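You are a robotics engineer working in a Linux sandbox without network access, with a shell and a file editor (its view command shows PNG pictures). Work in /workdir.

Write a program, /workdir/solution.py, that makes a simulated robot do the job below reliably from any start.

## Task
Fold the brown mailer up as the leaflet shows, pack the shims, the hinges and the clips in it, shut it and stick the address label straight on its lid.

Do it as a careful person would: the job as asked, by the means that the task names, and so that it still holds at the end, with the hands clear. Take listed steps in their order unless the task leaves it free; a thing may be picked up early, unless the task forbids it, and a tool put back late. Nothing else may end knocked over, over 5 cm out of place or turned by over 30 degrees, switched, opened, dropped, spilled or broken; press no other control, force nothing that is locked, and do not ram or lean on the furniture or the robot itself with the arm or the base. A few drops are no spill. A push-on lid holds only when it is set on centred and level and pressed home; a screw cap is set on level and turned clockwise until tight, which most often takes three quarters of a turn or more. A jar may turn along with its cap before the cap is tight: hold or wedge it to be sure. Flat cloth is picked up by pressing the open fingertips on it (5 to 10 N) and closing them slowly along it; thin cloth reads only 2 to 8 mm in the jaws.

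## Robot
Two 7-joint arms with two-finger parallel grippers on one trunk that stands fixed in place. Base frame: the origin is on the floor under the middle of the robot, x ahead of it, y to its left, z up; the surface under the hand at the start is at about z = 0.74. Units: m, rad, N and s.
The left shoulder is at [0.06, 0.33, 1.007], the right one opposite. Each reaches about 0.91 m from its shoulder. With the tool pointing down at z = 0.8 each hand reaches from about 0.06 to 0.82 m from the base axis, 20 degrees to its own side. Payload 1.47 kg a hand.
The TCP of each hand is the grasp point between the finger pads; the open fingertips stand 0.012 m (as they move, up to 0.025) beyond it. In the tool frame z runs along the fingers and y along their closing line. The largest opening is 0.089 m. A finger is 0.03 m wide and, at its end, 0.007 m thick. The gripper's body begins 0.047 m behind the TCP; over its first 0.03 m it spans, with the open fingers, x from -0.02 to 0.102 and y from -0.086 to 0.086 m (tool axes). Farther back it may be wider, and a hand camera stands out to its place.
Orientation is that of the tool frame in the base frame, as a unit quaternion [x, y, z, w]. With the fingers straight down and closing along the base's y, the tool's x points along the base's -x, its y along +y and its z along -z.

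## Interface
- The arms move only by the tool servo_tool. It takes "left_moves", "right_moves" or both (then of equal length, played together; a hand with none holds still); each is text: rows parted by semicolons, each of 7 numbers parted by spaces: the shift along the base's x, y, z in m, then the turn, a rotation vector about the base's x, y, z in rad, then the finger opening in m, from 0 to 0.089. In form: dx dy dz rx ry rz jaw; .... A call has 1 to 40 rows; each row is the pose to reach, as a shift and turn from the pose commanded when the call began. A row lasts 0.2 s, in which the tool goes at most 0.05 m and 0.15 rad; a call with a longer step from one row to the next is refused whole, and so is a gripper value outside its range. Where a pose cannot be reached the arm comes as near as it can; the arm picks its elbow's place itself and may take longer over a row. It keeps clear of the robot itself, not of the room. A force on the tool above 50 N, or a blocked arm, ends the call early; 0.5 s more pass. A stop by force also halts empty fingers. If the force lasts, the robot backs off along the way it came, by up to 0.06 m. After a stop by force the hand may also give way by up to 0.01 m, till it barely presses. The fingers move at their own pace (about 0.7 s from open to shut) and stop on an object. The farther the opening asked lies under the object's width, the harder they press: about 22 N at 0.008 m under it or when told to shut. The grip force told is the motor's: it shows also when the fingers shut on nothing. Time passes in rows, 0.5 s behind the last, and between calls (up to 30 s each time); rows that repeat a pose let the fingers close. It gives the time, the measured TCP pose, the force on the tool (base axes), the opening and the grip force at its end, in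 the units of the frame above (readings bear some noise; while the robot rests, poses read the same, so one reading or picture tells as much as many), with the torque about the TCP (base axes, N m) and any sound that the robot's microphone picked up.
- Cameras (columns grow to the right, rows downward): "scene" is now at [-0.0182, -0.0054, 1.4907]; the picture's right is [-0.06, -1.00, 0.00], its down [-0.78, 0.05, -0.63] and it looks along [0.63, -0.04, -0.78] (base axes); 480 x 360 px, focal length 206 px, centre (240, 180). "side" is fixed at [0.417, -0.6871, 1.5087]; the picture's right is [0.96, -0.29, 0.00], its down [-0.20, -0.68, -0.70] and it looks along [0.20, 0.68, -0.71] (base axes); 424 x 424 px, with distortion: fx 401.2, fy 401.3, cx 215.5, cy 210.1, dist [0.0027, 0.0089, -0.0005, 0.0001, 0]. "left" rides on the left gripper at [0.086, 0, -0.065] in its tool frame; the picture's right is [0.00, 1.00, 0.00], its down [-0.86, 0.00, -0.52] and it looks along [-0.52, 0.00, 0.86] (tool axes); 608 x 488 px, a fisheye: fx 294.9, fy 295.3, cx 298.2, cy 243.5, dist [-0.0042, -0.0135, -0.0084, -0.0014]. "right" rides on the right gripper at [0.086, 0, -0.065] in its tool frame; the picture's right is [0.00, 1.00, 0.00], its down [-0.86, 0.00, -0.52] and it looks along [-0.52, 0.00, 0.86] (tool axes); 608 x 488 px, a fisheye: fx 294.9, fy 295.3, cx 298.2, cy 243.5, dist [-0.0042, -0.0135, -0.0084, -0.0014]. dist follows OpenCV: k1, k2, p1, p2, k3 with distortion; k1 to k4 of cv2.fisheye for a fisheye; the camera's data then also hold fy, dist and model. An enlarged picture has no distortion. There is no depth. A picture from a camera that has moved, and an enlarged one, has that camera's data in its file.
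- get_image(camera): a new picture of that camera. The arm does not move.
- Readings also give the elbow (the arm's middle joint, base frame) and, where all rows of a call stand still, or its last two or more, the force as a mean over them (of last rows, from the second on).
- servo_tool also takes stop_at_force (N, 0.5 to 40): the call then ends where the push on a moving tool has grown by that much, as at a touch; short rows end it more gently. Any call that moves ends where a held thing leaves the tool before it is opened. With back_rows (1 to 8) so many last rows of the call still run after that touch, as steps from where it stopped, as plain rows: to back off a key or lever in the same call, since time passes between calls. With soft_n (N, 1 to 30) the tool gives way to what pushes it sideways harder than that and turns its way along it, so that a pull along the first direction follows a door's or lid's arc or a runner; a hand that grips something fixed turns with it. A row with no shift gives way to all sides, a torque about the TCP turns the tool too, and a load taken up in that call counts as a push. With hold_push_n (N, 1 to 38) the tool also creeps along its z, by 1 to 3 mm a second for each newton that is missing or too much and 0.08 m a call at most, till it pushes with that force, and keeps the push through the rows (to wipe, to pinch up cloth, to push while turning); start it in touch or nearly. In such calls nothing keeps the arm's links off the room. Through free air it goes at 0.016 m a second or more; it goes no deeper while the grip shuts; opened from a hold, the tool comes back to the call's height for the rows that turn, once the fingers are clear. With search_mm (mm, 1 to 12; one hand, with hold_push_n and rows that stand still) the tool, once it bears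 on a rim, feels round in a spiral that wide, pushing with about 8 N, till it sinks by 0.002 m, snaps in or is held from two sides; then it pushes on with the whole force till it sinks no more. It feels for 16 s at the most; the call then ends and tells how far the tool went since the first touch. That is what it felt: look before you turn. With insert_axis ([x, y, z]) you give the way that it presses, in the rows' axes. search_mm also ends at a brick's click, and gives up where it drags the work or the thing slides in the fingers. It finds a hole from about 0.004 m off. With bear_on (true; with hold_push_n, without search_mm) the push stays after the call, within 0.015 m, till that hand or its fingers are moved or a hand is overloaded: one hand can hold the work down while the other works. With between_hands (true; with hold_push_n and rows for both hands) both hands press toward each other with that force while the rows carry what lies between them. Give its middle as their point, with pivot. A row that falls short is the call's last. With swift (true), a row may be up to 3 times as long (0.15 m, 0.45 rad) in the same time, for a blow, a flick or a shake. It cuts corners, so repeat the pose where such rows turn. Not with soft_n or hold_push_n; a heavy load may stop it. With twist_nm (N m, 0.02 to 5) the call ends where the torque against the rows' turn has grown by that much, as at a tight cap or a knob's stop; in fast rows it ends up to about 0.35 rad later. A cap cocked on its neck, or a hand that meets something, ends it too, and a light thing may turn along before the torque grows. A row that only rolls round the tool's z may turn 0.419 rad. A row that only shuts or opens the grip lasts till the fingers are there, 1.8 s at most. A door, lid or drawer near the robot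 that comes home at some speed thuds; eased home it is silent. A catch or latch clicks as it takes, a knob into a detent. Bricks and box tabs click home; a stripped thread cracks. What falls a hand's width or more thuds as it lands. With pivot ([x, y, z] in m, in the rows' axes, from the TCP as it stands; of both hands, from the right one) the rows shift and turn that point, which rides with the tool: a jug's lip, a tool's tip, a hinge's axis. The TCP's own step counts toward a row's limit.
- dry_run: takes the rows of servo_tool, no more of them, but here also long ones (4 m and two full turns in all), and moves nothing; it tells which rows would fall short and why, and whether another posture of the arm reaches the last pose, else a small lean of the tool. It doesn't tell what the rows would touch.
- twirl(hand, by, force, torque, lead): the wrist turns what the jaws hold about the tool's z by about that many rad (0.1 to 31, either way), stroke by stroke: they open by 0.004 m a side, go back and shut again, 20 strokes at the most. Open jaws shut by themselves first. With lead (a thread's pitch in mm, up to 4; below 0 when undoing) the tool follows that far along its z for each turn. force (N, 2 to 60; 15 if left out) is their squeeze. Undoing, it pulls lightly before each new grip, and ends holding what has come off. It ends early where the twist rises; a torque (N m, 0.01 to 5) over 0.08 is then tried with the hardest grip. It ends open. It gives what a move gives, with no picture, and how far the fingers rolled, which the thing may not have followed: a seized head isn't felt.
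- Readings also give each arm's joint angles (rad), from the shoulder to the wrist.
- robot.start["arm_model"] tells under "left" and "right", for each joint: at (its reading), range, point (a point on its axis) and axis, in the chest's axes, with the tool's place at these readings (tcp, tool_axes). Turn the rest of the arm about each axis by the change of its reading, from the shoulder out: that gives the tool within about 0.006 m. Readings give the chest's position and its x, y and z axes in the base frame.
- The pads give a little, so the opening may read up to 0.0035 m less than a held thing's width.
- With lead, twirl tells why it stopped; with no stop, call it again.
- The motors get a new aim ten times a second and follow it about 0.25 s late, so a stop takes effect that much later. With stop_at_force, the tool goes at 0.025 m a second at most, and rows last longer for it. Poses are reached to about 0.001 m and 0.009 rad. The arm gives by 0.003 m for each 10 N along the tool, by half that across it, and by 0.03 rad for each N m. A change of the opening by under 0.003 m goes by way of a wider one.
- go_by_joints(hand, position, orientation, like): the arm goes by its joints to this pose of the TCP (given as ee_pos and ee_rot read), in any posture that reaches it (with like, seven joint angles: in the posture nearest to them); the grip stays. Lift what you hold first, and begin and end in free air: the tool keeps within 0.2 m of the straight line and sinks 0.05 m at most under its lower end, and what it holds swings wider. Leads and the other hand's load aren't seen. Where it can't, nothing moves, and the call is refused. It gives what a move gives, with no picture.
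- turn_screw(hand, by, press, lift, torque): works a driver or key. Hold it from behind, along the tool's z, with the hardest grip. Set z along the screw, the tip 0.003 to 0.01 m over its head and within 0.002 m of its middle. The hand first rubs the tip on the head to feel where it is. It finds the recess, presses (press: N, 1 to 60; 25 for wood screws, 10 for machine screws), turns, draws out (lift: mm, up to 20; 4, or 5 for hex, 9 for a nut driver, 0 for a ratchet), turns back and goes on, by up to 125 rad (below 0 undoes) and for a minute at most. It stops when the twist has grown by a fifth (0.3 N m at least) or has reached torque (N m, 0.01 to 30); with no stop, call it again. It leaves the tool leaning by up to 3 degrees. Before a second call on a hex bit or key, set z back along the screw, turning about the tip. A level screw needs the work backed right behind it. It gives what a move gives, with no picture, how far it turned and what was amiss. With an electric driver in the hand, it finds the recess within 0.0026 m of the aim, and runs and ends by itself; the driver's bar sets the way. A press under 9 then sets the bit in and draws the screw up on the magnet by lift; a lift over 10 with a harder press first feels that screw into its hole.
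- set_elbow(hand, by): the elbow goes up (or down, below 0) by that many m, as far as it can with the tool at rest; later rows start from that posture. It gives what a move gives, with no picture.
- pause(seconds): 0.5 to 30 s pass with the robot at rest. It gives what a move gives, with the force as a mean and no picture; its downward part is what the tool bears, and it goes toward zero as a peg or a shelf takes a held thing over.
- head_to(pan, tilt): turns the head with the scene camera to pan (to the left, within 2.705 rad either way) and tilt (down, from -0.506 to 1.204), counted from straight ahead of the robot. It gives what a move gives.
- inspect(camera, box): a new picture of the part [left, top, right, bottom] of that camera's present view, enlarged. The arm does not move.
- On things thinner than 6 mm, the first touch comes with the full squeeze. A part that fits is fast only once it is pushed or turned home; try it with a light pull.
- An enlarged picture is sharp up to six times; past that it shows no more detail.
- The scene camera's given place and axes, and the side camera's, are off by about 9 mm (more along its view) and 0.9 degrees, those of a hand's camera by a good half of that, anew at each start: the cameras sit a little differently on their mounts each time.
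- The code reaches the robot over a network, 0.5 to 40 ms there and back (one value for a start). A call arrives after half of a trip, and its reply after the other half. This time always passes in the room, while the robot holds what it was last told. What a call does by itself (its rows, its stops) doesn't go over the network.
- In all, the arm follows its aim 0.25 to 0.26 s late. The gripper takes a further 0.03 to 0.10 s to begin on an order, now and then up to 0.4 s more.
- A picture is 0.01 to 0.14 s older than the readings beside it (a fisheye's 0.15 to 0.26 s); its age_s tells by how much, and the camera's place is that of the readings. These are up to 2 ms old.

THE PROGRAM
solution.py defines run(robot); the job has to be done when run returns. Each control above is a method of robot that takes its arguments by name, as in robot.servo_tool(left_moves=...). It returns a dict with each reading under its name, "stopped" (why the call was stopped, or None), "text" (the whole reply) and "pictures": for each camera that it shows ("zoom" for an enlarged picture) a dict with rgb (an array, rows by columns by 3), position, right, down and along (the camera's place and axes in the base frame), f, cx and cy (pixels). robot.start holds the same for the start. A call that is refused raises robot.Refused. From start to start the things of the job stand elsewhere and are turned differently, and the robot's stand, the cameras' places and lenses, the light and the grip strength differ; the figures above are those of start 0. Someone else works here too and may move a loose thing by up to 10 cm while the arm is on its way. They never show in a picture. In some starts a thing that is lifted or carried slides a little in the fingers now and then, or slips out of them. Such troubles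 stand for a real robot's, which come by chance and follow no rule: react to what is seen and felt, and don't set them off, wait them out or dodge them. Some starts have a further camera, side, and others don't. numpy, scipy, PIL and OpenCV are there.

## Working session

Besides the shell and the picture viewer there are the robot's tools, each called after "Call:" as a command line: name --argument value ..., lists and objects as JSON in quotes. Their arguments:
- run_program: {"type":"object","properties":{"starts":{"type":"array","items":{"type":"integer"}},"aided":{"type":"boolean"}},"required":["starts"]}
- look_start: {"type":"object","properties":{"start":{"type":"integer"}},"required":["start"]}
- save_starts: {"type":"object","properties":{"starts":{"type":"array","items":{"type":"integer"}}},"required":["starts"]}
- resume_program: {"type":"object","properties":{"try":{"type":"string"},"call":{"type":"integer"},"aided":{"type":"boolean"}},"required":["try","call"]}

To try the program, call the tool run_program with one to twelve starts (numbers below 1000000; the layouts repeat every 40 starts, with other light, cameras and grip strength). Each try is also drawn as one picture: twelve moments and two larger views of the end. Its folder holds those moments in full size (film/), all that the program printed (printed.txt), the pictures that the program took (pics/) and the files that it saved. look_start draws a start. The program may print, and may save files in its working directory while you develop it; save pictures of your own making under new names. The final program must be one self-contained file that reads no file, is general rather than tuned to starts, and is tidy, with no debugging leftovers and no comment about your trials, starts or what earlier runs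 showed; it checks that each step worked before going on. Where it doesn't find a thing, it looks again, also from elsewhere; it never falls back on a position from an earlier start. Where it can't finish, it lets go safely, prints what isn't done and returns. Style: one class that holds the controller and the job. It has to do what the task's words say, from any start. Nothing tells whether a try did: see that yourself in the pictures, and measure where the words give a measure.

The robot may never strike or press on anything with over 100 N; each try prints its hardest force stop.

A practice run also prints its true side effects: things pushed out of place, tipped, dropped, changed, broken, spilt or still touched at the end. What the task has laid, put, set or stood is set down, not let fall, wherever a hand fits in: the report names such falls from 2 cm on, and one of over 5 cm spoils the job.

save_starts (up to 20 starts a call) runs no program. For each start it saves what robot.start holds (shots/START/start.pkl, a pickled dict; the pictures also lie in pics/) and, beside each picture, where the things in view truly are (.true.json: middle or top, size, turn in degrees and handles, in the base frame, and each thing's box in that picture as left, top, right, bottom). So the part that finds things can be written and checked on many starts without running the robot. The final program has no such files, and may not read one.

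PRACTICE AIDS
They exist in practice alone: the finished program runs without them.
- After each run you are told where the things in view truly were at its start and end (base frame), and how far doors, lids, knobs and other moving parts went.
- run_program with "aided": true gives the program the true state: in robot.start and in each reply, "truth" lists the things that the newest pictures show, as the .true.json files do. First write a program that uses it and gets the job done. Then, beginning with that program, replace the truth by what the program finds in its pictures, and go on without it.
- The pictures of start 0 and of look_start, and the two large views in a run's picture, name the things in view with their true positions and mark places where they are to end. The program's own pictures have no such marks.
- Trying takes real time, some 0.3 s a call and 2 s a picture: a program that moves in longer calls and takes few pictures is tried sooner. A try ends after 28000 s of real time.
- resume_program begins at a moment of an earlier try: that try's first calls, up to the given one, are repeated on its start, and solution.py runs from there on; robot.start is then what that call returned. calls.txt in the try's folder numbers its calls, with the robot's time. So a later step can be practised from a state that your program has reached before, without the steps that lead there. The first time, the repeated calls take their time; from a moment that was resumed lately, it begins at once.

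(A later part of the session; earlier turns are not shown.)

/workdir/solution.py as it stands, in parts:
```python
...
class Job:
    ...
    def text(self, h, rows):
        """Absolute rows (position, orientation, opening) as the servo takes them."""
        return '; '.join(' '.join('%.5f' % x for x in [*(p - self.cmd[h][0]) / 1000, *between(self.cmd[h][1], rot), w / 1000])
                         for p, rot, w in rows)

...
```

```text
truly, parts that move: brown mailer left inner wall turns from 90 (shut) to 0 (open) degrees: 0 at the start, -0.1 to 107.8 on the way, 89.5 at the end; brown mailer left wall top turns from 90 (shut) to 0 (open) degrees: 0 at the start, -0.3 to 98 on the way, 89.9 at the end; brown mailer left back ear turns from 90 (shut) to 0 (open) degrees: 0 at the start, -21.9 to 164.3 on the way, 89.5 at the end; brown mailer left outer wall turns from 90 (shut) to 0 (open) degrees: -0 at the start, -0 to 90.3 on the way, 89.6 at the end; brown mailer left lid wing turns from 90 (shut) to 0 (open) degrees: 0 at the start, -2.8 to 172 on the way, 89.2 at the end; brown mailer right front ear turns from 90 (shut) to 0 (open) degrees: -0 at the start, -34.4 to 171.1 on the way, 89.5 at the end; brown mailer front wall turns from 90 (shut) to 0 (open) degrees: 0 at the start, -0.1 to 151.4 on the way, 89.2 at the end; brown mailer left front ear turns from 90 (shut) to 0 (open) degrees: -0 at the start, -15.4 to 170.3 on the way, 89.5 at the end
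The mailer is folded, packed, shut and labelled.

start 166: the program ran to its end; ended at 598 s after 385 calls; force stops 0; side effects: none; picture: runs/113_start166/film.png
truly, at the start (base frame, m): brown mailer middle [0.554, -0.075, 0.741], turned -103.0 degrees; shims middle [0.497, 0.394, 0.748], turned -39.0 degrees; brown mailer inside top [0.558, -0.075, 0.743], turned -103.0 degrees; hinges middle [0.767, 0.314, 0.748], turned 130.0 degrees; clips middle [0.534, 0.287, 0.748], turned -175.0 degrees; address label middle [0.624, -0.383, 0.815], turned -55.0 degrees; brown mailer right front ear middle [0.439, -0.17, 0.741], turned to -0.0 degrees (shut 90.0, open 0.0); brown mailer right outer wall middle [0.523, -0.205, 0.741], turned to -0.0 degrees (shut 90.0, open 0.0); brown mailer right wall top middle [0.514, -0.244, 0.741], turned to 0.0 degrees (shut 90.0, open 0.0); brown mailer front wall middle [0.466, -0.053, 0.741], turned to 0.0 degrees (shut 90.0, open 0.0); brown mailer right inner wall middle [0.505, -0.281, 0.741], turned to 0.0 degrees (shut 90.0, open 0.0); brown mailer right back ear middle [0.614, -0.212, 0.741], turned to 0.0 degrees (shut 90.0, open 0.0); brown mailer left front ear middle [0.495, 0.063, 0.741], turned to -0.0 degrees (shut 90.0, open 0.0); brown mailer left inner wall middle [0.604, 0.132, 0.741], turned to 0.0 degrees (shut 90.0, open 0.0); brown mailer back wall middle [0.644, -0.096, 0.741], turned to -0.0 degrees (shut 90.0, open 0.0); brown mailer left wall top middle [0.595, 0.095, 0.741], turned to 0.0 degrees (shut 90.0, open 0.0)
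truly, at the end (base frame, m): brown mailer middle [0.572, -0.008, 0.741], turned -96.0 degrees; shims middle [0.576, -0.012, 0.751], turned -95.0 degrees; brown mailer inside top [0.576, -0.008, 0.743], turned -96.0 degrees; hinges middle [0.577, -0.011, 0.767], turned 85.0 degrees; clips middle [0.574, -0.01, 0.783], turned 84.0 degrees; address label middle [0.572, -0.028, 0.813], turned -97.0 degrees; brown mailer left wall top middle [0.583, 0.087, 0.814], turned to 90.0 degrees (shut 90.0, open 0.0); brown mailer left outer wall middle [0.583, 0.09, 0.778], turned to 89.6 degrees (shut 90.0, open 0.0); brown mailer left lid wing middle [0.585, 0.079, 0.785], turned to 89.2 degrees (shut 90.0, open 0.0); brown mailer left inner wall middle [0.582, 0.083, 0.778], turned to 89.4 degrees (shut 90.0, open 0.0); brown mailer left back ear middle [0.613, 0.083, 0.776], turned to 89.5 degrees (shut 90.0, open 0.0); brown mailer left front ear middle [0.552, 0.09, 0.776], turned to 89.5 degrees (shut 90.0, open 0.0); brown mailer lid middle [0.574, -0.008, 0.811], turned to 92.6 degrees (shut 90.0, open 0.0); brown mailer back wall middle [0.627, -0.014, 0.778], turned to 89.9 degrees (shut 90.0, open 0.0); brown mailer tuck flap middle [0.52, -0.002, 0.776], turned to 86.9 degrees (shut 90.0, open 0.0); brown mailer front wall middle [0.516, -0.001, 0.777], turned to 89.2 degrees (shut 90.0, open 0.0)
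truly, parts that move: brown mailer right front ear turns from 90 (shut) to 0 (open) degrees: -0 at the start, -27.6 to 171.6 on the way, 89.5 at the end; brown mailer right outer wall turns from 90 (shut) to 0 (open) degrees: -0 at the start, -0 to 90.3 on the way, 89.6 at the end; brown mailer right wall top turns from 90 (shut) to 0 (open) degrees: 0 at the start, -0.5 to 98.1 on the way, 87.6 at the end; brown mailer front wall turns from 90 (shut) to 0 (open) degrees: 0 at the start, -0.1 to 149.6 on the way, 89.2 at the end; brown mailer right inner wall turns from 90 (shut) to 0 (open) degrees: 0 at the start, -0.1 to 108.7 on the way, 91.9 at the end; brown mailer right back ear turns from 90 (shut) to 0 (open) degrees: 0 at the start, -22.9 to 163.3 on the way, 89.5 at the end; brown mailer left front ear turns from 90 (shut) to 0 (open) degrees: -0 at the start, -11.5 to 172 on the way, 89.5 at the end; brown mailer left inner wall turns from 90 (shut) to 0 (open) degrees: 0 at the start, -0.1 to 109.8 on the way, 89.4 at the end
The mailer is folded, packed, shut and labelled.

start 171: the program ran to its end; ended at 631 s after 406 calls; force stops 0; side effects: none; picture: runs/113_start171/film.png
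truly, at the start (base frame, m): brown mailer middle [0.56, 0.042, 0.741], turned -86.0 degrees; shims middle [0.487, 0.419, 0.748], turned -107.0 degrees; brown mailer inside top [0.564, 0.043, 0.743], turned -86.0 degrees; hinges middle [0.665, 0.329, 0.748], turned 14.0 degrees; clips middle [0.624, 0.425, 0.748], turned 6.0 degrees; address label middle [0.626, -0.329, 0.815], turned -89.0 degrees; brown mailer right front ear middle [0.48, -0.084, 0.741], turned to -0.0 degrees (shut 90.0, open 0.0); brown mailer front wall middle [0.469, 0.035, 0.741], turned to 0.0 degrees (shut 90.0, open 0.0); brown mailer right outer wall middle [0.571, -0.092, 0.741], turned to -0.0 degrees (shut 90.0, open 0.0); brown mailer right wall top middle [0.574, -0.131, 0.741], turned to 0.0 degrees (shut 90.0, open 0.0); brown mailer right inner wall middle [0.577, -0.17, 0.741], turned to 0.0 degrees (shut 90.0, open 0.0); brown mailer right back ear middle [0.659, -0.07, 0.741], turned to 0.0 degrees (shut 90.0, open 0.0); brown mailer left front ear middle [0.461, 0.155, 0.741], turned to -0.0 degrees (shut 90.0, open 0.0); brown mailer back wall middle [0.652, 0.049, 0.741], turned to -0.0 degrees (shut 90.0, open 0.0); brown mailer left outer wall middle [0.55, 0.177, 0.741], turned to -0.0 degrees (shut 90.0, open 0.0); brown mailer left inner wall middle [0.544, 0.254, 0.741], turned to 0.0 degrees (shut 90.0, open 0.0)
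truly, at the end (base frame, m): brown mailer middle [0.571, 0.049, 0.741], turned -78.0 degrees; shims middle [0.576, 0.051, 0.751], turned -77.0 degrees; brown mailer inside top [0.575, 0.05, 0.743], turned -78.0 degrees; hinges middle [0.572, 0.051, 0.767], turned -79.0 degrees; clips middle [0.575, 0.049, 0.783], turned -78.0 degrees; address label middle [0.575, 0.03, 0.813], turned -77.0 degrees; brown mailer left wall top middle [0.552, 0.142, 0.814], turned to 89.7 degrees (shut 90.0, open 0.0); brown mailer left outer wall middle [0.551, 0.146, 0.778], turned to 89.6 degrees (shut 90.0, open 0.0); brown mailer left lid wing middle [0.556, 0.135, 0.785], turned to 89.2 degrees (shut 90.0, open 0.0); brown mailer left inner wall middle [0.552, 0.139, 0.778], turned to 89.7 degrees (shut 90.0, open 0.0); brown mailer left front ear middle [0.521, 0.136, 0.776], turned to 89.5 degrees (shut 90.0, open 0.0); brown mailer left back ear middle [0.582, 0.148, 0.776], turned to 89.5 degrees (shut 90.0, open 0.0); brown mailer lid middle [0.572, 0.049, 0.811], turned to 92.1 degrees (shut 90.0, open 0.0); brown mailer back wall middle [0.625, 0.06, 0.778], turned to 90.4 degrees (shut 90.0, open 0.0); brown mailer tuck flap middle [0.519, 0.038, 0.776], turned to 87.5 degrees (shut 90.0, open 0.0); brown mailer front wall middle [0.516, 0.038, 0.777], turned to 89.2 degrees (shut 90.0, open 0.0)
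truly, parts that move: brown mailer right front ear turns from 90 (shut) to 0 (open) degrees: -0 at the start, -21.3 to 168 on the way, 89.5 at the end; brown mailer front wall turns from 90 (shut) to 0 (open) degrees: 0 at the start, 0 to 147.7 on the way, 89.2 at the end; brown mailer right outer wall turns from 90 (shut) to 0 (open) degrees: -0 at the start, -0.1 to 90.7 on the way, 89.6 at the end; brown mailer right wall top turns from 90 (shut) to 0 (open) degrees: 0 at the start, -0.4 to 95.3 on the way, 88.1 at the end; brown mailer right inner wall turns from 90 (shut) to 0 (open) degrees: 0 at the start, -0.4 to 109.7 on the way, 91.3 at the end; brown mailer right back ear turns from 90 (shut) to 0 (open) degrees: 0 at the start, -14.6 to 166.5 on the way, 89.5 at the end; brown mailer left front ear turns from 90 (shut) to 0 (open) degrees: -0 at the start, -8.8 to 163.8 on the way, 89.5 at the end; brown mailer back wall turns from 90 (shut) to 0 (open) degrees: -0 at the start, -0 to 145.4 on the way, 90.4 at the end
The mailer is folded, packed, shut and labelled.

start 175: the program ran to its end; ended at 703 s after 473 calls; force stops 0; side effects: none; picture: runs/113_start175/film.png
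truly, at the start (base frame, m): brown mailer middle [0.483, -0.174, 0.741], turned -58.0 degrees; shims middle [0.453, 0.198, 0.748], turned 85.0 degrees; brown mailer inside top [0.487, -0.172, 0.743], turned -58.0 degrees; hinges middle [0.665, 0.102, 0.748], turned 106.0 degrees; clips middle [0.597, 0.253, 0.748], turned -178.0 degrees; address label middle [0.381, -0.502, 0.815], turned -82.0 degrees; brown mailer front wall middle [0.406, -0.222, 0.741], turned to 0.0 degrees (shut 90.0, open 0.0); brown mailer right front ear middle [0.469, -0.323, 0.741], turned to -0.0 degrees (shut 90.0, open 0.0); brown mailer left front ear middle [0.344, -0.12, 0.741], turned to -0.0 degrees (shut 90.0, open 0.0); brown mailer right outer wall middle [0.554, -0.289, 0.741], turned to -0.0 degrees (shut 90.0, open 0.0); brown mailer left outer wall middle [0.413, -0.06, 0.741], turned to -0.0 degrees (shut 90.0, open 0.0); brown mailer left inner wall middle [0.372, 0.007, 0.741], turned to 0.0 degrees (shut 90.0, open 0.0); brown mailer right wall top middle [0.575, -0.322, 0.741], turned to 0.0 degrees (shut 90.0, open 0.0); brown mailer back wall middle [0.561, -0.126, 0.741], turned to -0.0 degrees (shut 90.0, open 0.0); brown mailer left wall top middle [0.392, -0.026, 0.741], turned to 0.0 degrees (shut 90.0, open 0.0); label feeder middle [0.428, -0.495, 0.777], turned -82.0 degrees
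truly, at the end (base frame, m): brown mailer middle [0.57, -0.007, 0.741], turned -96.0 degrees; shims middle [0.572, -0.006, 0.751], turned 83.0 degrees; brown mailer inside top [0.574, -0.008, 0.743], turned -96.0 degrees; hinges middle [0.574, -0.007, 0.767], turned 83.0 degrees; clips middle [0.572, -0.011, 0.783], turned 84.0 degrees; address label middle [0.57, -0.035, 0.813], turned -96.0 degrees; brown mailer left wall top middle [0.581, 0.087, 0.814], turned to 90.2 degrees (shut 90.0, open 0.0); brown mailer left outer wall middle [0.581, 0.091, 0.778], turned to 89.6 degrees (shut 90.0, open 0.0); brown mailer left lid wing middle [0.583, 0.079, 0.785], turned to 89.2 degrees (shut 90.0, open 0.0); brown mailer left inner wall middle [0.58, 0.084, 0.778], turned to 89.2 degrees (shut 90.0, open 0.0); brown mailer left back ear middle [0.611, 0.084, 0.776], turned to 89.5 degrees (shut 90.0, open 0.0); brown mailer left front ear middle [0.55, 0.091, 0.776], turned to 89.5 degrees (shut 90.0, open 0.0); brown mailer lid middle [0.571, -0.007, 0.811], turned to 92.1 degrees (shut 90.0, open 0.0); label feeder middle [0.428, -0.495, 0.777], turned -82.0 degrees; brown mailer back wall middle [0.625, -0.013, 0.778], turned to 90.4 degrees (shut 90.0, open 0.0); brown mailer tuck flap middle [0.518, -0.001, 0.776], turned to 87.5 degrees (shut 90.0, open 0.0)
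truly, parts that move: brown mailer front wall turns from 90 (shut) to 0 (open) degrees: 0 at the start, 0 to 150.3 on the way, 89.2 at the end; brown mailer right front ear turns from 90 (shut) to 0 (open) degrees: -0 at the start, -28.7 to 171.5 on the way, 89.5 at the end; brown mailer left front ear turns from 90 (shut) to 0 (open) degrees: -0 at the start, -12.1 to 172 on the way, 89.5 at the end; brown mailer right outer wall turns from 90 (shut) to 0 (open) degrees: -0 at the start, -0 to 90.3 on the way, 89.6 at the end; brown mailer left outer wall turns from 90 (shut) to 0 (open) degrees: -0 at the start, -0 to 90.2 on the way, 89.6 at the end; brown mailer left inner wall turns from 90 (shut) to 0 (open) degrees: 0 at the start, 0 to 109.8 on the way, 89.2 at the end; brown mailer right wall top turns from 90 (shut) to 0 (open) degrees: 0 at the start, -0.4 to 98.4 on the way, 89.7 at the end; brown mailer back wall turns from 90 (shut) to 0 (open) degrees: -0 at the start, -0 to 147.9 on the way, 90.4 at the end
The mailer is folded, packed, shut and labelled.

start 178: the program ran to its end; ended at 650 s after 418 calls; force stops 0; side effects: none; picture: runs/113_start178/film.png
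truly, at the start (base frame, m): brown mailer middle [0.423, 0.009, 0.741], turned -90.0 degrees; shims middle [0.444, 0.41, 0.748], turned -65.0 degrees; brown mailer inside top [0.427, 0.009, 0.743], turned -90.0 degrees; hinges middle [0.704, 0.233, 0.748], turned 51.0 degrees; clips middle [0.583, 0.411, 0.748], turned -8.0 degrees; address label middle [0.473, -0.403, 0.815], turned -70.0 degrees; brown mailer right outer wall middle [0.423, -0.126, 0.741], turned to -0.0 degrees (shut 90.0, open 0.0); brown mailer right wall top middle [0.423, -0.165, 0.741], turned to 0.0 degrees (shut 90.0, open 0.0); brown mailer right inner wall middle [0.423, -0.204, 0.741], turned to 0.0 degrees (shut 90.0, open 0.0); brown mailer right back ear middle [0.513, -0.111, 0.741], turned to 0.0 degrees (shut 90.0, open 0.0); brown mailer right front ear middle [0.333, -0.111, 0.741], turned to -0.0 degrees (shut 90.0, open 0.0); brown mailer back wall middle [0.515, 0.009, 0.741], turned to -0.0 degrees (shut 90.0, open 0.0); brown mailer right lid wing middle [0.604, -0.105, 0.741], turned to 0.0 degrees (shut 90.0, open 0.0); brown mailer front wall middle [0.332, 0.009, 0.741], turned to -0.0 degrees (shut 90.0, open 0.0); brown mailer left inner wall middle [0.423, 0.221, 0.741], turned to 0.0 degrees (shut 90.0, open 0.0); brown mailer left wall top middle [0.423, 0.182, 0.741], turned to 0.0 degrees (shut 90.0, open 0.0)
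truly, at the end (base frame, m): brown mailer middle [0.571, 0.025, 0.741], turned -94.0 degrees; shims middle [0.575, 0.025, 0.751], turned -95.0 degrees; brown mailer inside top [0.575, 0.025, 0.743], turned -94.0 degrees; hinges middle [0.576, 0.021, 0.767], turned 85.0 degrees; clips middle [0.573, 0.026, 0.783], turned -94.0 degrees; address label middle [0.573, 0.001, 0.813], turned -97.0 degrees; brown mailer left wall top middle [0.578, 0.12, 0.814], turned to 89.7 degrees (shut 90.0, open 0.0); brown mailer left outer wall middle [0.578, 0.124, 0.778], turned to 89.6 degrees (shut 90.0, open 0.0); brown mailer left lid wing middle [0.581, 0.112, 0.785], turned to 89.2 degrees (shut 90.0, open 0.0); brown mailer left inner wall middle [0.577, 0.117, 0.778], turned to 89.7 degrees (shut 90.0, open 0.0); brown mailer left back ear middle [0.609, 0.118, 0.776], turned to 89.5 degrees (shut 90.0, open 0.0); brown mailer left front ear middle [0.546, 0.122, 0.776], turned to 89.5 degrees (shut 90.0, open 0.0); brown mailer lid middle [0.574, 0.025, 0.811], turned to 93.2 degrees (shut 90.0, open 0.0); brown mailer back wall middle [0.627, 0.022, 0.778], turned to 89.2 degrees (shut 90.0, open 0.0); brown mailer tuck flap middle [0.519, 0.029, 0.776], turned to 86.2 degrees (shut 90.0, open 0.0); brown mailer front wall middle [0.515, 0.029, 0.777], turned to 89.2 degrees (shut 90.0, open 0.0)
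truly, parts that move: brown mailer right outer wall turns from 90 (shut) to 0 (open) degrees: -0 at the start, -0.3 to 90.3 on the way, 89.6 at the end; brown mailer right wall top turns from 90 (shut) to 0 (open) degrees: 0 at the start, -0.4 to 98.2 on the way, 87.8 at the end; brown mailer right inner wall turns from 90 (shut) to 0 (open) degrees: 0 at the start, -0.5 to 109.3 on the way, 91.6 at the end; brown mailer right back ear turns from 90 (shut) to 0 (open) degrees: 0 at the start, -14.2 to 161.3 on the way, 89.5 at the end; brown mailer right front ear turns from 90 (shut) to 0 (open) degrees: -0 at the start, -22.6 to 168.5 on the way, 89.5 at the end; brown mailer back wall turns from 90 (shut) to 0 (open) degrees: -0 at the start, -0 to 145.1 on the way, 89.2 at the end; brown mailer right lid wing turns from 90 (shut) to 0 (open) degrees: 0 at the start, 0 to 172 on the way, 89.2 at the end; brown mailer front wall turns from 90 (shut) to 0 (open) degrees: -0 at the start, -0 to 148.2 on the way, 89.2 at the end
The mailer is folded, packed, shut and labelled.

start 181: the program ran to its end; ended at 644 s after 422 calls; force stops 0; side effects: none; picture: runs/113_start181/film.png
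truly, at the start (base frame, m): brown mailer middle [0.524, -0.014, 0.741], turned -117.0 degrees; shims middle [0.477, 0.334, 0.748], turned 115.0 degrees; brown mailer inside top [0.528, -0.016, 0.743], turned -117.0 degrees; hinges middle [0.61, 0.358, 0.748], turned -1.0 degrees; clips middle [0.393, 0.216, 0.748], turned -3.0 degrees; address label middle [0.549, -0.431, 0.815], turned -59.0 degrees; brown mailer right outer wall middle [0.464, -0.134, 0.741], turned to -0.0 degrees (shut 90.0, open 0.0); brown mailer right front ear middle [0.39, -0.08, 0.741], turned to -0.0 degrees (shut 90.0, open 0.0); brown mailer right wall top middle [0.446, -0.169, 0.741], turned to 0.0 degrees (shut 90.0, open 0.0); brown mailer right inner wall middle [0.429, -0.204, 0.741], turned to 0.0 degrees (shut 90.0, open 0.0); brown mailer right back ear middle [0.551, -0.161, 0.741], turned to 0.0 degrees (shut 90.0, open 0.0); brown mailer front wall middle [0.443, 0.027, 0.741], turned to 0.0 degrees (shut 90.0, open 0.0); brown mailer back wall middle [0.606, -0.055, 0.741], turned to -0.0 degrees (shut 90.0, open 0.0); brown mailer right lid wing middle [0.635, -0.197, 0.741], turned to 0.0 degrees (shut 90.0, open 0.0); brown mailer left front ear middle [0.497, 0.133, 0.741], turned to -0.0 degrees (shut 90.0, open 0.0); brown mailer lid middle [0.686, -0.095, 0.741], turned to -0.0 degrees (shut 90.0, open 0.0)
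truly, at the end (base frame, m): brown mailer middle [0.572, -0.008, 0.741], turned -97.0 degrees; shims middle [0.576, -0.009, 0.751], turned 82.0 degrees; brown mailer inside top [0.576, -0.009, 0.743], turned -97.0 degrees; hinges middle [0.576, -0.009, 0.767], turned -97.0 degrees; clips middle [0.575, -0.007, 0.783], turned -97.0 degrees; address label middle [0.573, -0.032, 0.813], turned -99.0 degrees; brown mailer left wall top middle [0.584, 0.086, 0.813], turned to 91.3 degrees (shut 90.0, open 0.0); brown mailer left outer wall middle [0.584, 0.09, 0.778], turned to 89.6 degrees (shut 90.0, open 0.0); brown mailer left lid wing middle [0.586, 0.078, 0.785], turned to 89.2 degrees (shut 90.0, open 0.0); brown mailer left inner wall middle [0.583, 0.082, 0.778], turned to 88.2 degrees (shut 90.0, open 0.0); brown mailer left back ear middle [0.614, 0.082, 0.776], turned to 89.5 degrees (shut 90.0, open 0.0); brown mailer left front ear middle [0.553, 0.09, 0.776], turned to 89.5 degrees (shut 90.0, open 0.0); brown mailer lid middle [0.573, -0.008, 0.811], turned to 92.2 degrees (shut 90.0, open 0.0); brown mailer back wall middle [0.627, -0.015, 0.778], turned to 90.3 degrees (shut 90.0, open 0.0); brown mailer tuck flap middle [0.52, -0.002, 0.776], turned to 87.4 degrees (shut 90.0, open 0.0); brown mailer front wall middle [0.516, -0.001, 0.777], turned to 89.2 degrees (shut 90.0, open 0.0)
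truly, parts that move: brown mailer right outer wall turns from 90 (shut) to 0 (open) degrees: -0 at the start, -0 to 90.3 on the way, 89.6 at the end; brown mailer right front ear turns from 90 (shut) to 0 (open) degrees: -0 at the start, -29.4 to 170.6 on the way, 89.5 at the end; brown mailer right wall top turns from 90 (shut) to 0 (open) degrees: 0 at the start, -0.5 to 98.5 on the way, 87.8 at the end; brown mailer right inner wall turns from 90 (shut) to 0 (open) degrees: 0 at the start, -0.5 to 110.8 on the way, 91.6 at the end; brown mailer right back ear turns from 90 (shut) to 0 (open) degrees: 0 at the start, -22.6 to 164.9 on the way, 89.5 at the end; brown mailer front wall turns from 90 (shut) to 0 (open) degrees: 0 at the start, 0 to 150.7 on the way, 89.2 at the end; brown mailer back wall turns from 90 (shut) to 0 (open) degrees: -0 at the start, -0 to 147.9 on the way, 90.3 at the end; brown mailer right lid wing turns from 90 (shut) to 0 (open) degrees: 0 at the start, 0 to 172 on the way, 89.2 at the end
The mailer is folded, packed, shut and labelled.

start 185: the program ran to its end; ended at 596 s after 403 calls; force stops 0; side effects: none; picture: runs/113_start185/film.png
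truly, at the start (base frame, m): brown mailer middle [0.469, -0.057, 0.741], turned -103.0 degrees; shims middle [0.429, 0.242, 0.748], turned -148.0 degrees; brown mailer inside top [0.473, -0.058, 0.743], turned -103.0 degrees; hinges middle [0.653, 0.129, 0.748], turned 76.0 degrees; clips middle [0.605, 0.303, 0.748], turned 81.0 degrees; address label middle [0.581, -0.38, 0.815], turned -107.0 degrees; label feeder middle [0.627, -0.394, 0.777], turned -107.0 degrees; brown mailer right lid wing middle [0.62, -0.208, 0.741], turned to 0.0 degrees (shut 90.0, open 0.0); brown mailer right back ear middle [0.53, -0.194, 0.741], turned to 0.0 degrees (shut 90.0, open 0.0); brown mailer left inner wall middle [0.516, 0.15, 0.741], turned to 0.0 degrees (shut 90.0, open 0.0); brown mailer left front ear middle [0.408, 0.08, 0.741], turned to -0.0 degrees (shut 90.0, open 0.0); brown mailer left wall top middle [0.508, 0.113, 0.741], turned to 0.0 degrees (shut 90.0, open 0.0); brown mailer right wall top middle [0.43, -0.226, 0.741], turned to 0.0 degrees (shut 90.0, open 0.0); brown mailer left outer wall middle [0.499, 0.074, 0.741], turned to -0.0 degrees (shut 90.0, open 0.0); brown mailer right inner wall middle [0.422, -0.264, 0.741], turned to 0.0 degrees (shut 90.0, open 0.0); brown mailer right outer wall middle [0.439, -0.188, 0.741], turned to -0.0 degrees (shut 90.0, open 0.0)
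truly, at the end (base frame, m): brown mailer middle [0.35, 0.006, 0.741], turned -95.0 degrees; shims middle [0.358, 0.006, 0.751], turned 85.0 degrees; brown mailer inside top [0.354, 0.006, 0.743], turned -95.0 degrees; hinges middle [0.358, 0.005, 0.767], turned -95.0 degrees; clips middle [0.36, 0.006, 0.783], turned 84.0 degrees; address label middle [0.581, -0.38, 0.815], turned -107.0 degrees; brown mailer right lid wing middle [0.372, -0.105, 0.865], turned to 36.6 degrees (shut 90.0, open 0.0); label feeder middle [0.627, -0.394, 0.777], turned -107.0 degrees; brown mailer right wall top middle [0.341, -0.088, 0.813], turned to 94.9 degrees (shut 90.0, open 0.0); brown mailer right back ear middle [0.371, -0.091, 0.776], turned to 89.5 degrees (shut 90.0, open 0.0); brown mailer right outer wall middle [0.341, -0.092, 0.778], turned to 89.7 degrees (shut 90.0, open 0.0); brown mailer right inner wall middle [0.341, -0.085, 0.777], turned to 85.4 degrees (shut 90.0, open 0.0); brown mailer right front ear middle [0.311, -0.086, 0.776], turned to 89.5 degrees (shut 90.0, open 0.0); brown mailer tuck flap middle [0.359, 0.005, 0.927], turned to 71.2 degrees (shut 90.0, open 0.0); brown mailer lid middle [0.397, 0.002, 0.867], turned to 5.6 degrees (shut 90.0, open 0.0); brown mailer back wall middle [0.404, 0.001, 0.778], turned to 91.1 degrees (shut 90.0, open 0.0)
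truly, parts that move: brown mailer right lid wing turns from 90 (shut) to 0 (open) degrees: 0 at the start, 0 to 91.7 on the way, 36.6 at the end; brown mailer right back ear turns from 90 (shut) to 0 (open) degrees: 0 at the start, -22 to 164.6 on the way, 89.5 at the end; brown mailer left inner wall turns from 90 (shut) to 0 (open) degrees: 0 at the start, -0.2 to 109.2 on the way, 88.7 at the end; brown mailer left front ear turns from 90 (shut) to 0 (open) degrees: -0 at the start, -15.8 to 167.9 on the way, 89.5 at the end; brown mailer left wall top turns from 90 (shut) to 0 (open) degrees: 0 at the start, -0.4 to 97.9 on the way, 90.7 at the end; brown mailer right wall top turns from 90 (shut) to 0 (open) degrees: 0 at the start, -0.5 to 98.4 on the way, 94.9 at the end; brown mailer left outer wall turns from 90 (shut) to 0 (open) degrees: -0 at the start, -0 to 90.3 on the way, 89.6 at the end; brown mailer right inner wall turns from 90 (shut) to 0 (open) degrees: 0 at the start, -0.5 to 109.6 on the way, 85.4 at the end
Giving up: I cannot see the mailer. Not done: shut, label.

start 192: the program ran to its end; ended at 606 s after 401 calls; force stops 0; side effects: none; picture: runs/113_start192/film.png
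truly, at the start (base frame, m): brown mailer middle [0.468, -0.067, 0.741], turned -120.0 degrees; shims middle [0.497, 0.413, 0.748], turned 146.0 degrees; brown mailer inside top [0.472, -0.069, 0.743], turned -120.0 degrees; hinges middle [0.69, 0.194, 0.748], turned 112.0 degrees; clips middle [0.618, 0.301, 0.748], turned -173.0 degrees; address label middle [0.543, -0.395, 0.815], turned -73.0 degrees; brown mailer left front ear middle [0.449, 0.082, 0.741], turned to -0.0 degrees (shut 90.0, open 0.0); brown mailer left inner wall middle [0.573, 0.118, 0.741], turned to 0.0 degrees (shut 90.0, open 0.0); brown mailer right outer wall middle [0.402, -0.184, 0.741], turned to -0.0 degrees (shut 90.0, open 0.0); brown mailer left wall top middle [0.554, 0.084, 0.741], turned to 0.0 degrees (shut 90.0, open 0.0); brown mailer right wall top middle [0.382, -0.218, 0.741], turned to 0.0 degrees (shut 90.0, open 0.0); brown mailer right back ear middle [0.487, -0.216, 0.741], turned to 0.0 degrees (shut 90.0, open 0.0); brown mailer left outer wall middle [0.535, 0.05, 0.741], turned to -0.0 degrees (shut 90.0, open 0.0); brown mailer right inner wall middle [0.363, -0.252, 0.741], turned to 0.0 degrees (shut 90.0, open 0.0); brown mailer right front ear middle [0.331, -0.126, 0.741], turned to -0.0 degrees (shut 90.0, open 0.0); brown mailer back wall middle [0.548, -0.112, 0.741], turned to -0.0 degrees (shut 90.0, open 0.0)
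truly, at the end (base frame, m): brown mailer middle [0.571, 0.007, 0.741], turned -95.0 degrees; shims middle [0.577, 0.005, 0.751], turned 85.0 degrees; brown mailer inside top [0.575, 0.007, 0.743], turned -95.0 degrees; hinges middle [0.576, 0.007, 0.767], turned 85.0 degrees; clips middle [0.575, 0.003, 0.783], turned 84.0 degrees; address label middle [0.572, -0.012, 0.813], turned -95.0 degrees; brown mailer left wall top middle [0.58, 0.102, 0.813], turned to 91.6 degrees (shut 90.0, open 0.0); brown mailer left outer wall middle [0.58, 0.105, 0.778], turned to 89.6 degrees (shut 90.0, open 0.0); brown mailer left lid wing middle [0.582, 0.094, 0.785], turned to 89.2 degrees (shut 90.0, open 0.0); brown mailer left inner wall middle [0.579, 0.098, 0.778], turned to 87.8 degrees (shut 90.0, open 0.0); brown mailer left back ear middle [0.61, 0.099, 0.776], turned to 89.5 degrees (shut 90.0, open 0.0); brown mailer left front ear middle [0.549, 0.105, 0.776], turned to 89.5 degrees (shut 90.0, open 0.0); brown mailer lid middle [0.572, 0.007, 0.811], turned to 92.0 degrees (shut 90.0, open 0.0); brown mailer back wall middle [0.626, 0.002, 0.778], turned to 90.5 degrees (shut 90.0, open 0.0); brown mailer tuck flap middle [0.519, 0.012, 0.776], turned to 87.6 degrees (shut 90.0, open 0.0); brown mailer front wall middle [0.515, 0.012, 0.777], turned to 89.2 degrees (shut 90.0, open 0.0)
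truly, parts that move: brown mailer left front ear turns from 90 (shut) to 0 (open) degrees: -0 at the start, -15.1 to 170.4 on the way, 89.5 at the end; brown mailer left inner wall turns from 90 (shut) to 0 (open) degrees: 0 at the start, -0.1 to 109.7 on the way, 87.8 at the end; brown mailer right outer wall turns from 90 (shut) to 0 (open) degrees: -0 at the start, -0 to 90.3 on the way, 89.6 at the end; brown mailer left wall top turns from 90 (shut) to 0 (open) degrees: 0 at the start, -0.5 to 97.4 on the way, 91.6 at the end; brown mailer right wall top turns from 90 (shut) to 0 (open) degrees: 0 at the start, -0.4 to 97.9 on the way, 88.9 at the end; brown mailer right back ear turns from 90 (shut) to 0 (open) degrees: 0 at the start, -23.9 to 165.4 on the way, 89.5 at the end; brown mailer left outer wall turns from 90 (shut) to 0 (open) degrees: -0 at the start, -0 to 90.3 on the way, 89.6 at the end; brown mailer right inner wall turns from 90 (shut) to 0 (open) degrees: 0 at the start, -0.4 to 110.7 on the way, 90.5 at the end
The mailer is folded, packed, shut and labelled.

start 193: the program ran to its end; ended at 645 s after 419 calls; force stops 0; side effects: none; picture: runs/113_start193/film.png
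truly, at the start (base frame, m): brown mailer middle [0.598, -0.147, 0.741], turned -31.0 degrees; shims middle [0.686, 0.364, 0.748], turned -122.0 degrees; brown mailer inside top [0.6, -0.144, 0.743], turned -31.0 degrees; hinges middle [0.539, 0.182, 0.748], turned 92.0 degrees; clips middle [0.637, 0.195, 0.748], turned -22.0 degrees; address label middle [0.534, -0.422, 0.815], turned -95.0 degrees; brown mailer left front ear middle [0.449, -0.162, 0.741], turned to -0.0 degrees (shut 90.0, open 0.0); brown mailer left outer wall middle [0.483, -0.077, 0.741], turned to -0.0 degrees (shut 90.0, open 0.0); brown mailer left wall top middle [0.449, -0.057, 0.741], turned to -0.0 degrees (shut 90.0, open 0.0); brown mailer left inner wall middle [0.416, -0.037, 0.741], turned to -0.0 degrees (shut 90.0, open 0.0); brown mailer front wall middle [0.55, -0.225, 0.741], turned to 0.0 degrees (shut 90.0, open 0.0); brown mailer left lid wing middle [0.595, 0.066, 0.741], turned to 0.0 degrees (shut 90.0, open 0.0); brown mailer left back ear middle [0.543, -0.008, 0.741], turned to 0.0 degrees (shut 90.0, open 0.0); brown mailer back wall middle [0.646, -0.069, 0.741], turned to -0.0 degrees (shut 90.0, open 0.0); brown mailer right front ear middle [0.653, -0.287, 0.741], turned to -0.0 degrees (shut 90.0, open 0.0); brown mailer lid middle [0.692, 0.007, 0.741], turned to -0.0 degrees (shut 90.0, open 0.0)
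truly, at the end (base frame, m): brown mailer middle [0.572, -0.008, 0.741], turned -97.0 degrees; shims middle [0.577, -0.007, 0.751], turned -97.0 degrees; brown mailer inside top [0.576, -0.008, 0.743], turned -97.0 degrees; hinges middle [0.574, -0.01, 0.767], turned 84.0 degrees; clips middle [0.575, -0.01, 0.783], turned -97.0 degrees; address label middle [0.572, -0.03, 0.813], turned -97.0 degrees; brown mailer left wall top middle [0.584, 0.087, 0.814], turned to 89.4 degrees (shut 90.0, open 0.0); brown mailer left outer wall middle [0.584, 0.09, 0.778], turned to 89.6 degrees (shut 90.0, open 0.0); brown mailer left lid wing middle [0.586, 0.079, 0.785], turned to 89.2 degrees (shut 90.0, open 0.0); brown mailer left inner wall middle [0.583, 0.083, 0.778], turned to 90.1 degrees (shut 90.0, open 0.0); brown mailer left back ear middle [0.614, 0.083, 0.776], turned to 89.5 degrees (shut 90.0, open 0.0); brown mailer left front ear middle [0.553, 0.091, 0.776], turned to 89.5 degrees (shut 90.0, open 0.0); brown mailer lid middle [0.574, -0.008, 0.811], turned to 92.6 degrees (shut 90.0, open 0.0); brown mailer back wall middle [0.628, -0.014, 0.778], turned to 89.8 degrees (shut 90.0, open 0.0); brown mailer tuck flap middle [0.521, -0.001, 0.776], turned to 86.9 degrees (shut 90.0, open 0.0); brown mailer front wall middle [0.517, -0.001, 0.777], turned to 89.2 degrees (shut 90.0, open 0.0)
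truly, parts that move: brown mailer left front ear turns from 90 (shut) to 0 (open) degrees: -0 at the start, -11.7 to 172 on the way, 89.5 at the end; brown mailer left outer wall turns from 90 (shut) to 0 (open) degrees: -0 at the start, -0.1 to 90.3 on the way, 89.6 at the end; brown mailer left wall top turns from 90 (shut) to 0 (open) degrees: -0 at the start, -0.4 to 98 on the way, 89.4 at the end; brown mailer left inner wall turns from 90 (shut) to 0 (open) degrees: -0 at the start, -0 to 109.9 on the way, 90.1 at the end; brown mailer front wall turns from 90 (shut) to 0 (open) degrees: 0 at the start, -0.2 to 150.1 on the way, 89.2 at the end; brown mailer left lid wing turns from 90 (shut) to 0 (open) degrees: 0 at the start, -2.4 to 172 on the way, 89.2 at the end; brown mailer left back ear turns from 90 (shut) to 0 (open) degrees: 0 at the start, -29.4 to 164.6 on the way, 89.5 at the end; brown mailer back wall turns from 90 (shut) to 0 (open) degrees: -0 at the start, -0 to 150.4 on the way, 89.8 at the end
The mailer is folded, packed, shut and labelled.

start 199: the program ran to its end; ended at 652 s after 437 calls; force stops 0; side effects: none; picture: runs/113_start199/film.png
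truly, at the start (base frame, m): brown mailer middle [0.501, -0.113, 0.741], turned -60.0 degrees; shims middle [0.502, 0.351, 0.748], turned 96.0 degrees; brown mailer inside top [0.505, -0.111, 0.743], turned -60.0 degrees; hinges middle [0.663, 0.347, 0.748], turned 161.0 degrees; clips middle [0.566, 0.189, 0.748], turned -101.0 degrees; address label middle [0.442, -0.398, 0.815], turned -60.0 degrees; brown mailer front wall middle [0.422, -0.159, 0.741], turned to 0.0 degrees (shut 90.0, open 0.0); brown mailer right front ear middle [0.484, -0.262, 0.741], turned to -0.0 degrees (shut 90.0, open 0.0); brown mailer left inner wall middle [0.394, 0.07, 0.741], turned to 0.0 degrees (shut 90.0, open 0.0); brown mailer left front ear middle [0.363, -0.056, 0.741], turned to -0.0 degrees (shut 90.0, open 0.0); brown mailer left lid wing middle [0.6, 0.076, 0.741], turned to 0.0 degrees (shut 90.0, open 0.0); brown mailer left back ear middle [0.519, 0.035, 0.741], turned to 0.0 degrees (shut 90.0, open 0.0); brown mailer right outer wall middle [0.569, -0.23, 0.741], turned to -0.0 degrees (shut 90.0, open 0.0); brown mailer left wall top middle [0.414, 0.037, 0.741], turned to 0.0 degrees (shut 90.0, open 0.0); brown mailer left outer wall middle [0.433, 0.003, 0.741], turned to -0.0 degrees (shut 90.0, open 0.0); label feeder middle [0.483, -0.374, 0.777], turned -60.0 degrees
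truly, at the end (base frame, m): brown mailer middle [0.57, 0.059, 0.741], turned -78.0 degrees; shims middle [0.573, 0.058, 0.751], turned 102.0 degrees; brown mailer inside top [0.574, 0.06, 0.743], turned -78.0 degrees; hinges middle [0.574, 0.059, 0.767], turned 102.0 degrees; clips middle [0.574, 0.058, 0.783], turned -78.0 degrees; address label middle [0.58, 0.034, 0.813], turned -80.0 degrees; brown mailer left wall top middle [0.551, 0.152, 0.814], turned to 89.1 degrees (shut 90.0, open 0.0); brown mailer left outer wall middle [0.55, 0.156, 0.778], turned to 89.6 degrees (shut 90.0, open 0.0); brown mailer left lid wing middle [0.555, 0.145, 0.785], turned to 89.2 degrees (shut 90.0, open 0.0); brown mailer left inner wall middle [0.552, 0.149, 0.778], turned to 90.4 degrees (shut 90.0, open 0.0); brown mailer left front ear middle [0.52, 0.146, 0.776], turned to 89.5 degrees (shut 90.0, open 0.0); brown mailer left back ear middle [0.581, 0.159, 0.776], turned to 89.5 degrees (shut 90.0, open 0.0); brown mailer lid middle [0.571, 0.059, 0.811], turned to 92.0 degrees (shut 90.0, open 0.0); brown mailer back wall middle [0.624, 0.07, 0.778], turned to 90.5 degrees (shut 90.0, open 0.0); brown mailer tuck flap middle [0.519, 0.049, 0.776], turned to 87.6 degrees (shut 90.0, open 0.0); brown mailer front wall middle [0.515, 0.048, 0.777], turned to 89.2 degrees (shut 90.0, open 0.0)
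truly, parts that move: brown mailer front wall turns from 90 (shut) to 0 (open) degrees: 0 at the start, 0 to 149.8 on the way, 89.2 at the end; brown mailer right front ear turns from 90 (shut) to 0 (open) degrees: -0 at the start, -27.8 to 171.7 on the way, 89.5 at the end; brown mailer left inner wall turns from 90 (shut) to 0 (open) degrees: 0 at the start, 0 to 109.3 on the way, 90.4 at the end; brown mailer left front ear turns from 90 (shut) to 0 (open) degrees: -0 at the start, -11.5 to 168.3 on the way, 89.5 at the end; brown mailer left lid wing turns from 90 (shut) to 0 (open) degrees: 0 at the start, -2.4 to 172 on the way, 89.2 at the end; brown mailer left back ear turns from 90 (shut) to 0 (open) degrees: 0 at the start, -22.8 to 163.7 on the way, 89.5 at the end; brown mailer right outer wall turns from 90 (shut) to 0 (open) degrees: -0 at the start, -0.1 to 90.4 on the way, 89.6 at the end; brown mailer left wall top turns from 90 (shut) to 0 (open) degrees: 0 at the start, -0.4 to 99 on the way, 89.1 at the end
The mailer is folded, packed, shut and labelled.
```

```bash
cd /workdir; cmp solution.py tidy_v4.py && echo same; for d in runs/113_*; do echo "${d#runs/113_start} $(ls $d/pics | grep png | grep -v '^000' | sed -E 's/[0-9]+_(.).*/\1/' | tr -d '\n')"; done; sed -n '/def carry_back/,/def done/p' solution.py; sed -n '/def fold_wing/,/# ----/p' solution.py; python3 -c "
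from PIL import Image, ImageDraw
import glob
fs=sorted(glob.glob('runs/113_start185/pics/*.png'))
z=[f for f in fs if f.endswith('zoom.png')]
sel=z[-11:]+[fs[-1]]
M=Image.new('RGB',(440*4,330*3))
for i,f in enumerate(sel):
    m=Image.open(f).convert('RGB').resize((440,330)); ImageDraw.Draw(m).text((5,5),f.split('/')[-1],fill='yellow'); M.paste(m,((i%4)*440,(i//4)*330))
M.save('tmp/m185.png')
"
```

```text
same
164 szzlrlrlrszzzzzlszzzzlszzzzlszzzzzszzzzzszzzzzzzzzzzzzzzzzzzzllszllllllzrzzrzzll
166 szzlrlrlrszzzzzlszzzzzszzzzzzzzzzzzzzzzzzllllllzrzzrzzll
171 szzlrlrlrszzzzzlszzzzlszzzzzszzzzzszzzzzzzzzzzzzzzzzzllllllzlzzrzzll
175 szzlrlrlrszzzzzlszzzzlszzzzlszzzzzszzzzzszzzzzszzzzzzzzzzzzzzzzzzzzllllllzrzzrzzll
178 szzlrlrlrszzzzzlszzzzlszzzzzszzzzzszzzzzzzzzzzzzzzzzzllllllzrzzrzzll
181 szzlrlrlrszzzzzllszzzzlszzzzzszzzzzszzzzzzzzzzzzzzzzzzllllllzrzzrzzll
185 szzlrlrlrszzzzzlszzzzlszzzzlszzzzlszzzzzszzzzzszzzzzzzzzzzzzzzzzzllllllzrzzzrzzz
192 szzlrlrlrszzzzzlszzzzlszzzzzszzzzzzzzzzzzzzzzzzllllllzrzzrzzll
193 szzlrlrlrszzzzzlszzzzlszlszzzzzszzzzzzzzzzzzzzzzzzzllllllzrzzrzzll
199 szzlrlrlrszzzzzlszzzzlszzzzlszzzzzszzzzzszzzzzzzzzzzzzzzzzzllllllzlzzrzzll
294 szzlrlrlrszzzzzlszzzzlszzzzlszzzzzszzzzzzzzzzzzzzzzzzllllllzrzzrzzll
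614 szzlrlrlrszzzzzlszzzzlszzzzlszzzzzszzzzzszzzzzzzzzzzzzzzzzzzllllllzrzzrzzllll
    def carry_back(self):
        """With a side in each hand, undo the shift that the folding has given the mailer."""
        grips, rows = {h: self.tip(h) + 2 * np.eye(9)[2] for h in NAME}, {h: [] for h in NAME}
        goal = self.at['mailer'] = self.at['workplace']
        for place in np.linspace(self.place, goal, int(apart(self.place, goal) / 10) + 2):
            self.frame(place)
            for h in NAME:
                rows[h].append((*self.tool(h, grips[h]), 0))
        self.play(rows)

    def fold_lid(self):
        self.unhand(R)
        self.fold_wing(R)
        self.unhand(L)
        self.track('tray', L, R)
        self.hold_side(R)
        self.fold_wing(L)
        self.crease_tuck(L)
        self.go({L: D(u=200, v=0, z=250, lv=0)})
        self.unhand(R, 120)
        self.go({R: D(u=300, v=-30, z=200, a=-90, lv=0), L: D(u=270)})
        self.track('tray', L, R)
        self.done('fold')

    def close(self):
        """Shut the lid, and look from the side that it stays down."""
        h = L if self.at['mailer'][1] > 30 else R
        above = list(itertools.product([-85 * h], range(-30, 21, 5), (95, 105)))
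        self.go({L: D(u=300, z=200)})
        for _ in tries('the lid does not stay shut'):
            self.track('tray', L, R)
            home = self.shut(h)
            self.aside((-h,))
            self.frame(self.at['mailer'])
            self.go({h: D(u=170, v=0, z=190, a=90, lu=-15, w=89, ox=0)})
            share = self.shows(self.look(NAME[h]), 'card', above)
            self.go({h: D(u=270, z=200, a=0, lu=0)})
            if home and share < 0.05:
                break
        self.done('shut')

    def push_out(self, h):
        """Push the shut box away from the robot, so that the right arm has room to lay the label."""
        self.track('box', L, R)
        self.go({h: self.behind_front(-62)})
        self.go({h: [D(v=max(515 - self.place[0], -62)), D(dv=-15)]}, speed=12)
        self.go({h: [D(z=120), D(u=200, v=-60, z=200, lu=0, lv=0, oy=0)]})
        self.at['mailer'] = np.array([*placed((0, max(570 - self.place[0], 0)), self.place), self.place[2]])
        self.aside()
        self.track('box')

    def done(self, step):
    def fold_wing(self, h, gap=8):
        """Plough the wing round with the front finger, then squeeze it almost flat onto the lid."""
        at = lambda u, v, w=52: D(u=u, v=v, w=w, oy=-w / 2)
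        arc = lambda t: at(88 + 42 * cosd(t), 64 - 42 * sind(t))
        self.go({h: [D(u=230, v=0, z=150), D(at(200, 84), z=137, a=-90, lu=-72, lv=0, ox=0), at(130, 84)]})
        self.go({h: [arc(t) for t in steps(0, 75, 15)] + [at(80, 20), at(51, 22)]}, speed=20)
        self.go({h: [at(51, 24, 33), at(51, 56 - gap, gap)]}, speed=8, rest=1)
        self.go({h: [at(51, 24, 36), at(60, 18, 46), at(84, 18), at(104, 20)]}, speed=12)
        self.go({h: at(200, 10)})

    def hold_side(self, h):
        """Pinch the top of a side wall, in front of the folded wing."""
        self.go({h: [D(u=200, v=-60, z=140, a=-180, lu=0, lv=25, w=34, ox=0, oy=0), D(u=95, v=-43, z=103), D(v=-22, z=58)]})
        self.go({h: D(w=0)}, rest=1)

    def crease_tuck(self, h):
        """Pinch the tuck flap and swing the lid back under it: the flap takes a set and the lid stays out of the way."""
        def at(lid, tuck, along=42):
            return D(v=54.5 - 107.5 * sind(lid) - along * sind(lid + tuck), lv=lid + tuck,
                     z=73.7 + 107.5 * cosd(lid) + along * cosd(lid + tuck))
        self.go({h: [D(u=200, z=280, a=-90, lu=0, lv=0, w=60, ox=0, oy=0), D(at(0, 0, 95), u=25), at(0, 0)]})
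        self.go({h: D(w=0)}, rest=1)
        self.go({h: [at(-85 * t, 120 * t) for t in np.linspace(0, 1, 14)[1:]]}, speed=20, turn=5)
        self.go({h: [at(-85 + 35 * t, 120 - 50 * t) for t in np.linspace(0, 1, 7)[1:]]}, speed=20, turn=5)
        self.go({h: [D(w=40), at(-50, 70, 100)]})

    def behind_front(self, v):
        """Waypoints that set the closed fingers low against the front wall."""
        return [D(u=200, v=-100, z=200, w=0), D(u=-5, v=-100, z=70, a=-90, lu=-15, lv=55, ox=0, oy=4), D(v=-64, z=27), D(v=v)]

    def shut(self, h):
        """Push the lid over with one hand, while the other bends the tuck flap in behind the front wall.
        The levers are such that the two pushes cancel, for the box slides easily."""
        def on(lid, tuck, along):
            turn = lid + tuck
            return (55.5 - 107.5 * sind(lid) - along * sind(turn) + 1.5 * cosd(turn),
                    73.7 + 107.5 * cosd(lid) + along * cosd(turn) + 1.5 * sind(turn))
        def push(lid, lever):
            v, z = on(lid, 0, (lever - 107.5) * (lid > 0))
            return D(v=v, z=z + (lever - 107.5) * (lid <= 0))
        guide = lambda *at: D(zip('vz', on(*at)))
        self.go({h: [D(u=230, v=60, z=160, w=0), D(u=170, v=162, z=118, a=0, lu=-15, lv=0, ox=-15, oy=0), D(u=5)], -h: self.behind_front(-59)})
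        self.go({h: [push(t, 82) for t in steps(-48, 15, 10)]}, speed=15)
        self.go({h: [push(t, 90) for t in (22, 29, 36)]}, speed=8)
        self.go({h: [push(30, 84), push(28, 68)]}, speed=8)
        self.go({-h: [D(v=-115, z=60), D(v=-135, z=195), guide(28, 40, 48)]})
        both = lambda *path: {h: [push(at[0], 68) for at in path], -h: [guide(*at) for at in path]}
        self.go(both((28, 58, 47), (28, 80, 47), (28, 100, 47), (29, 115, 47), (36, 117, 49)), speed=8, rest=1)
        inside = self.go(both((44, 117, 52), (52, 117, 52), (58, 116, 45), (66, 109, 34)), speed=8, stop_at_force=15)
        self.go({-h: [D(dv=-20, dz=4), D(u=60, v=-130, z=150)]})
        if inside and self.go({h: push(76, 70)}, speed=10, stop_at_force=6):
            self.go({h: [push(86, 80), push(96, 80)]}, speed=3, stop_at_force=25)
        home = self.tip(h)[2] < 77
        self.go({h: [D(dz=12), D(z=190)]}, speed=20)
        return home

    # ------------------------------------------------------------ the packets
```

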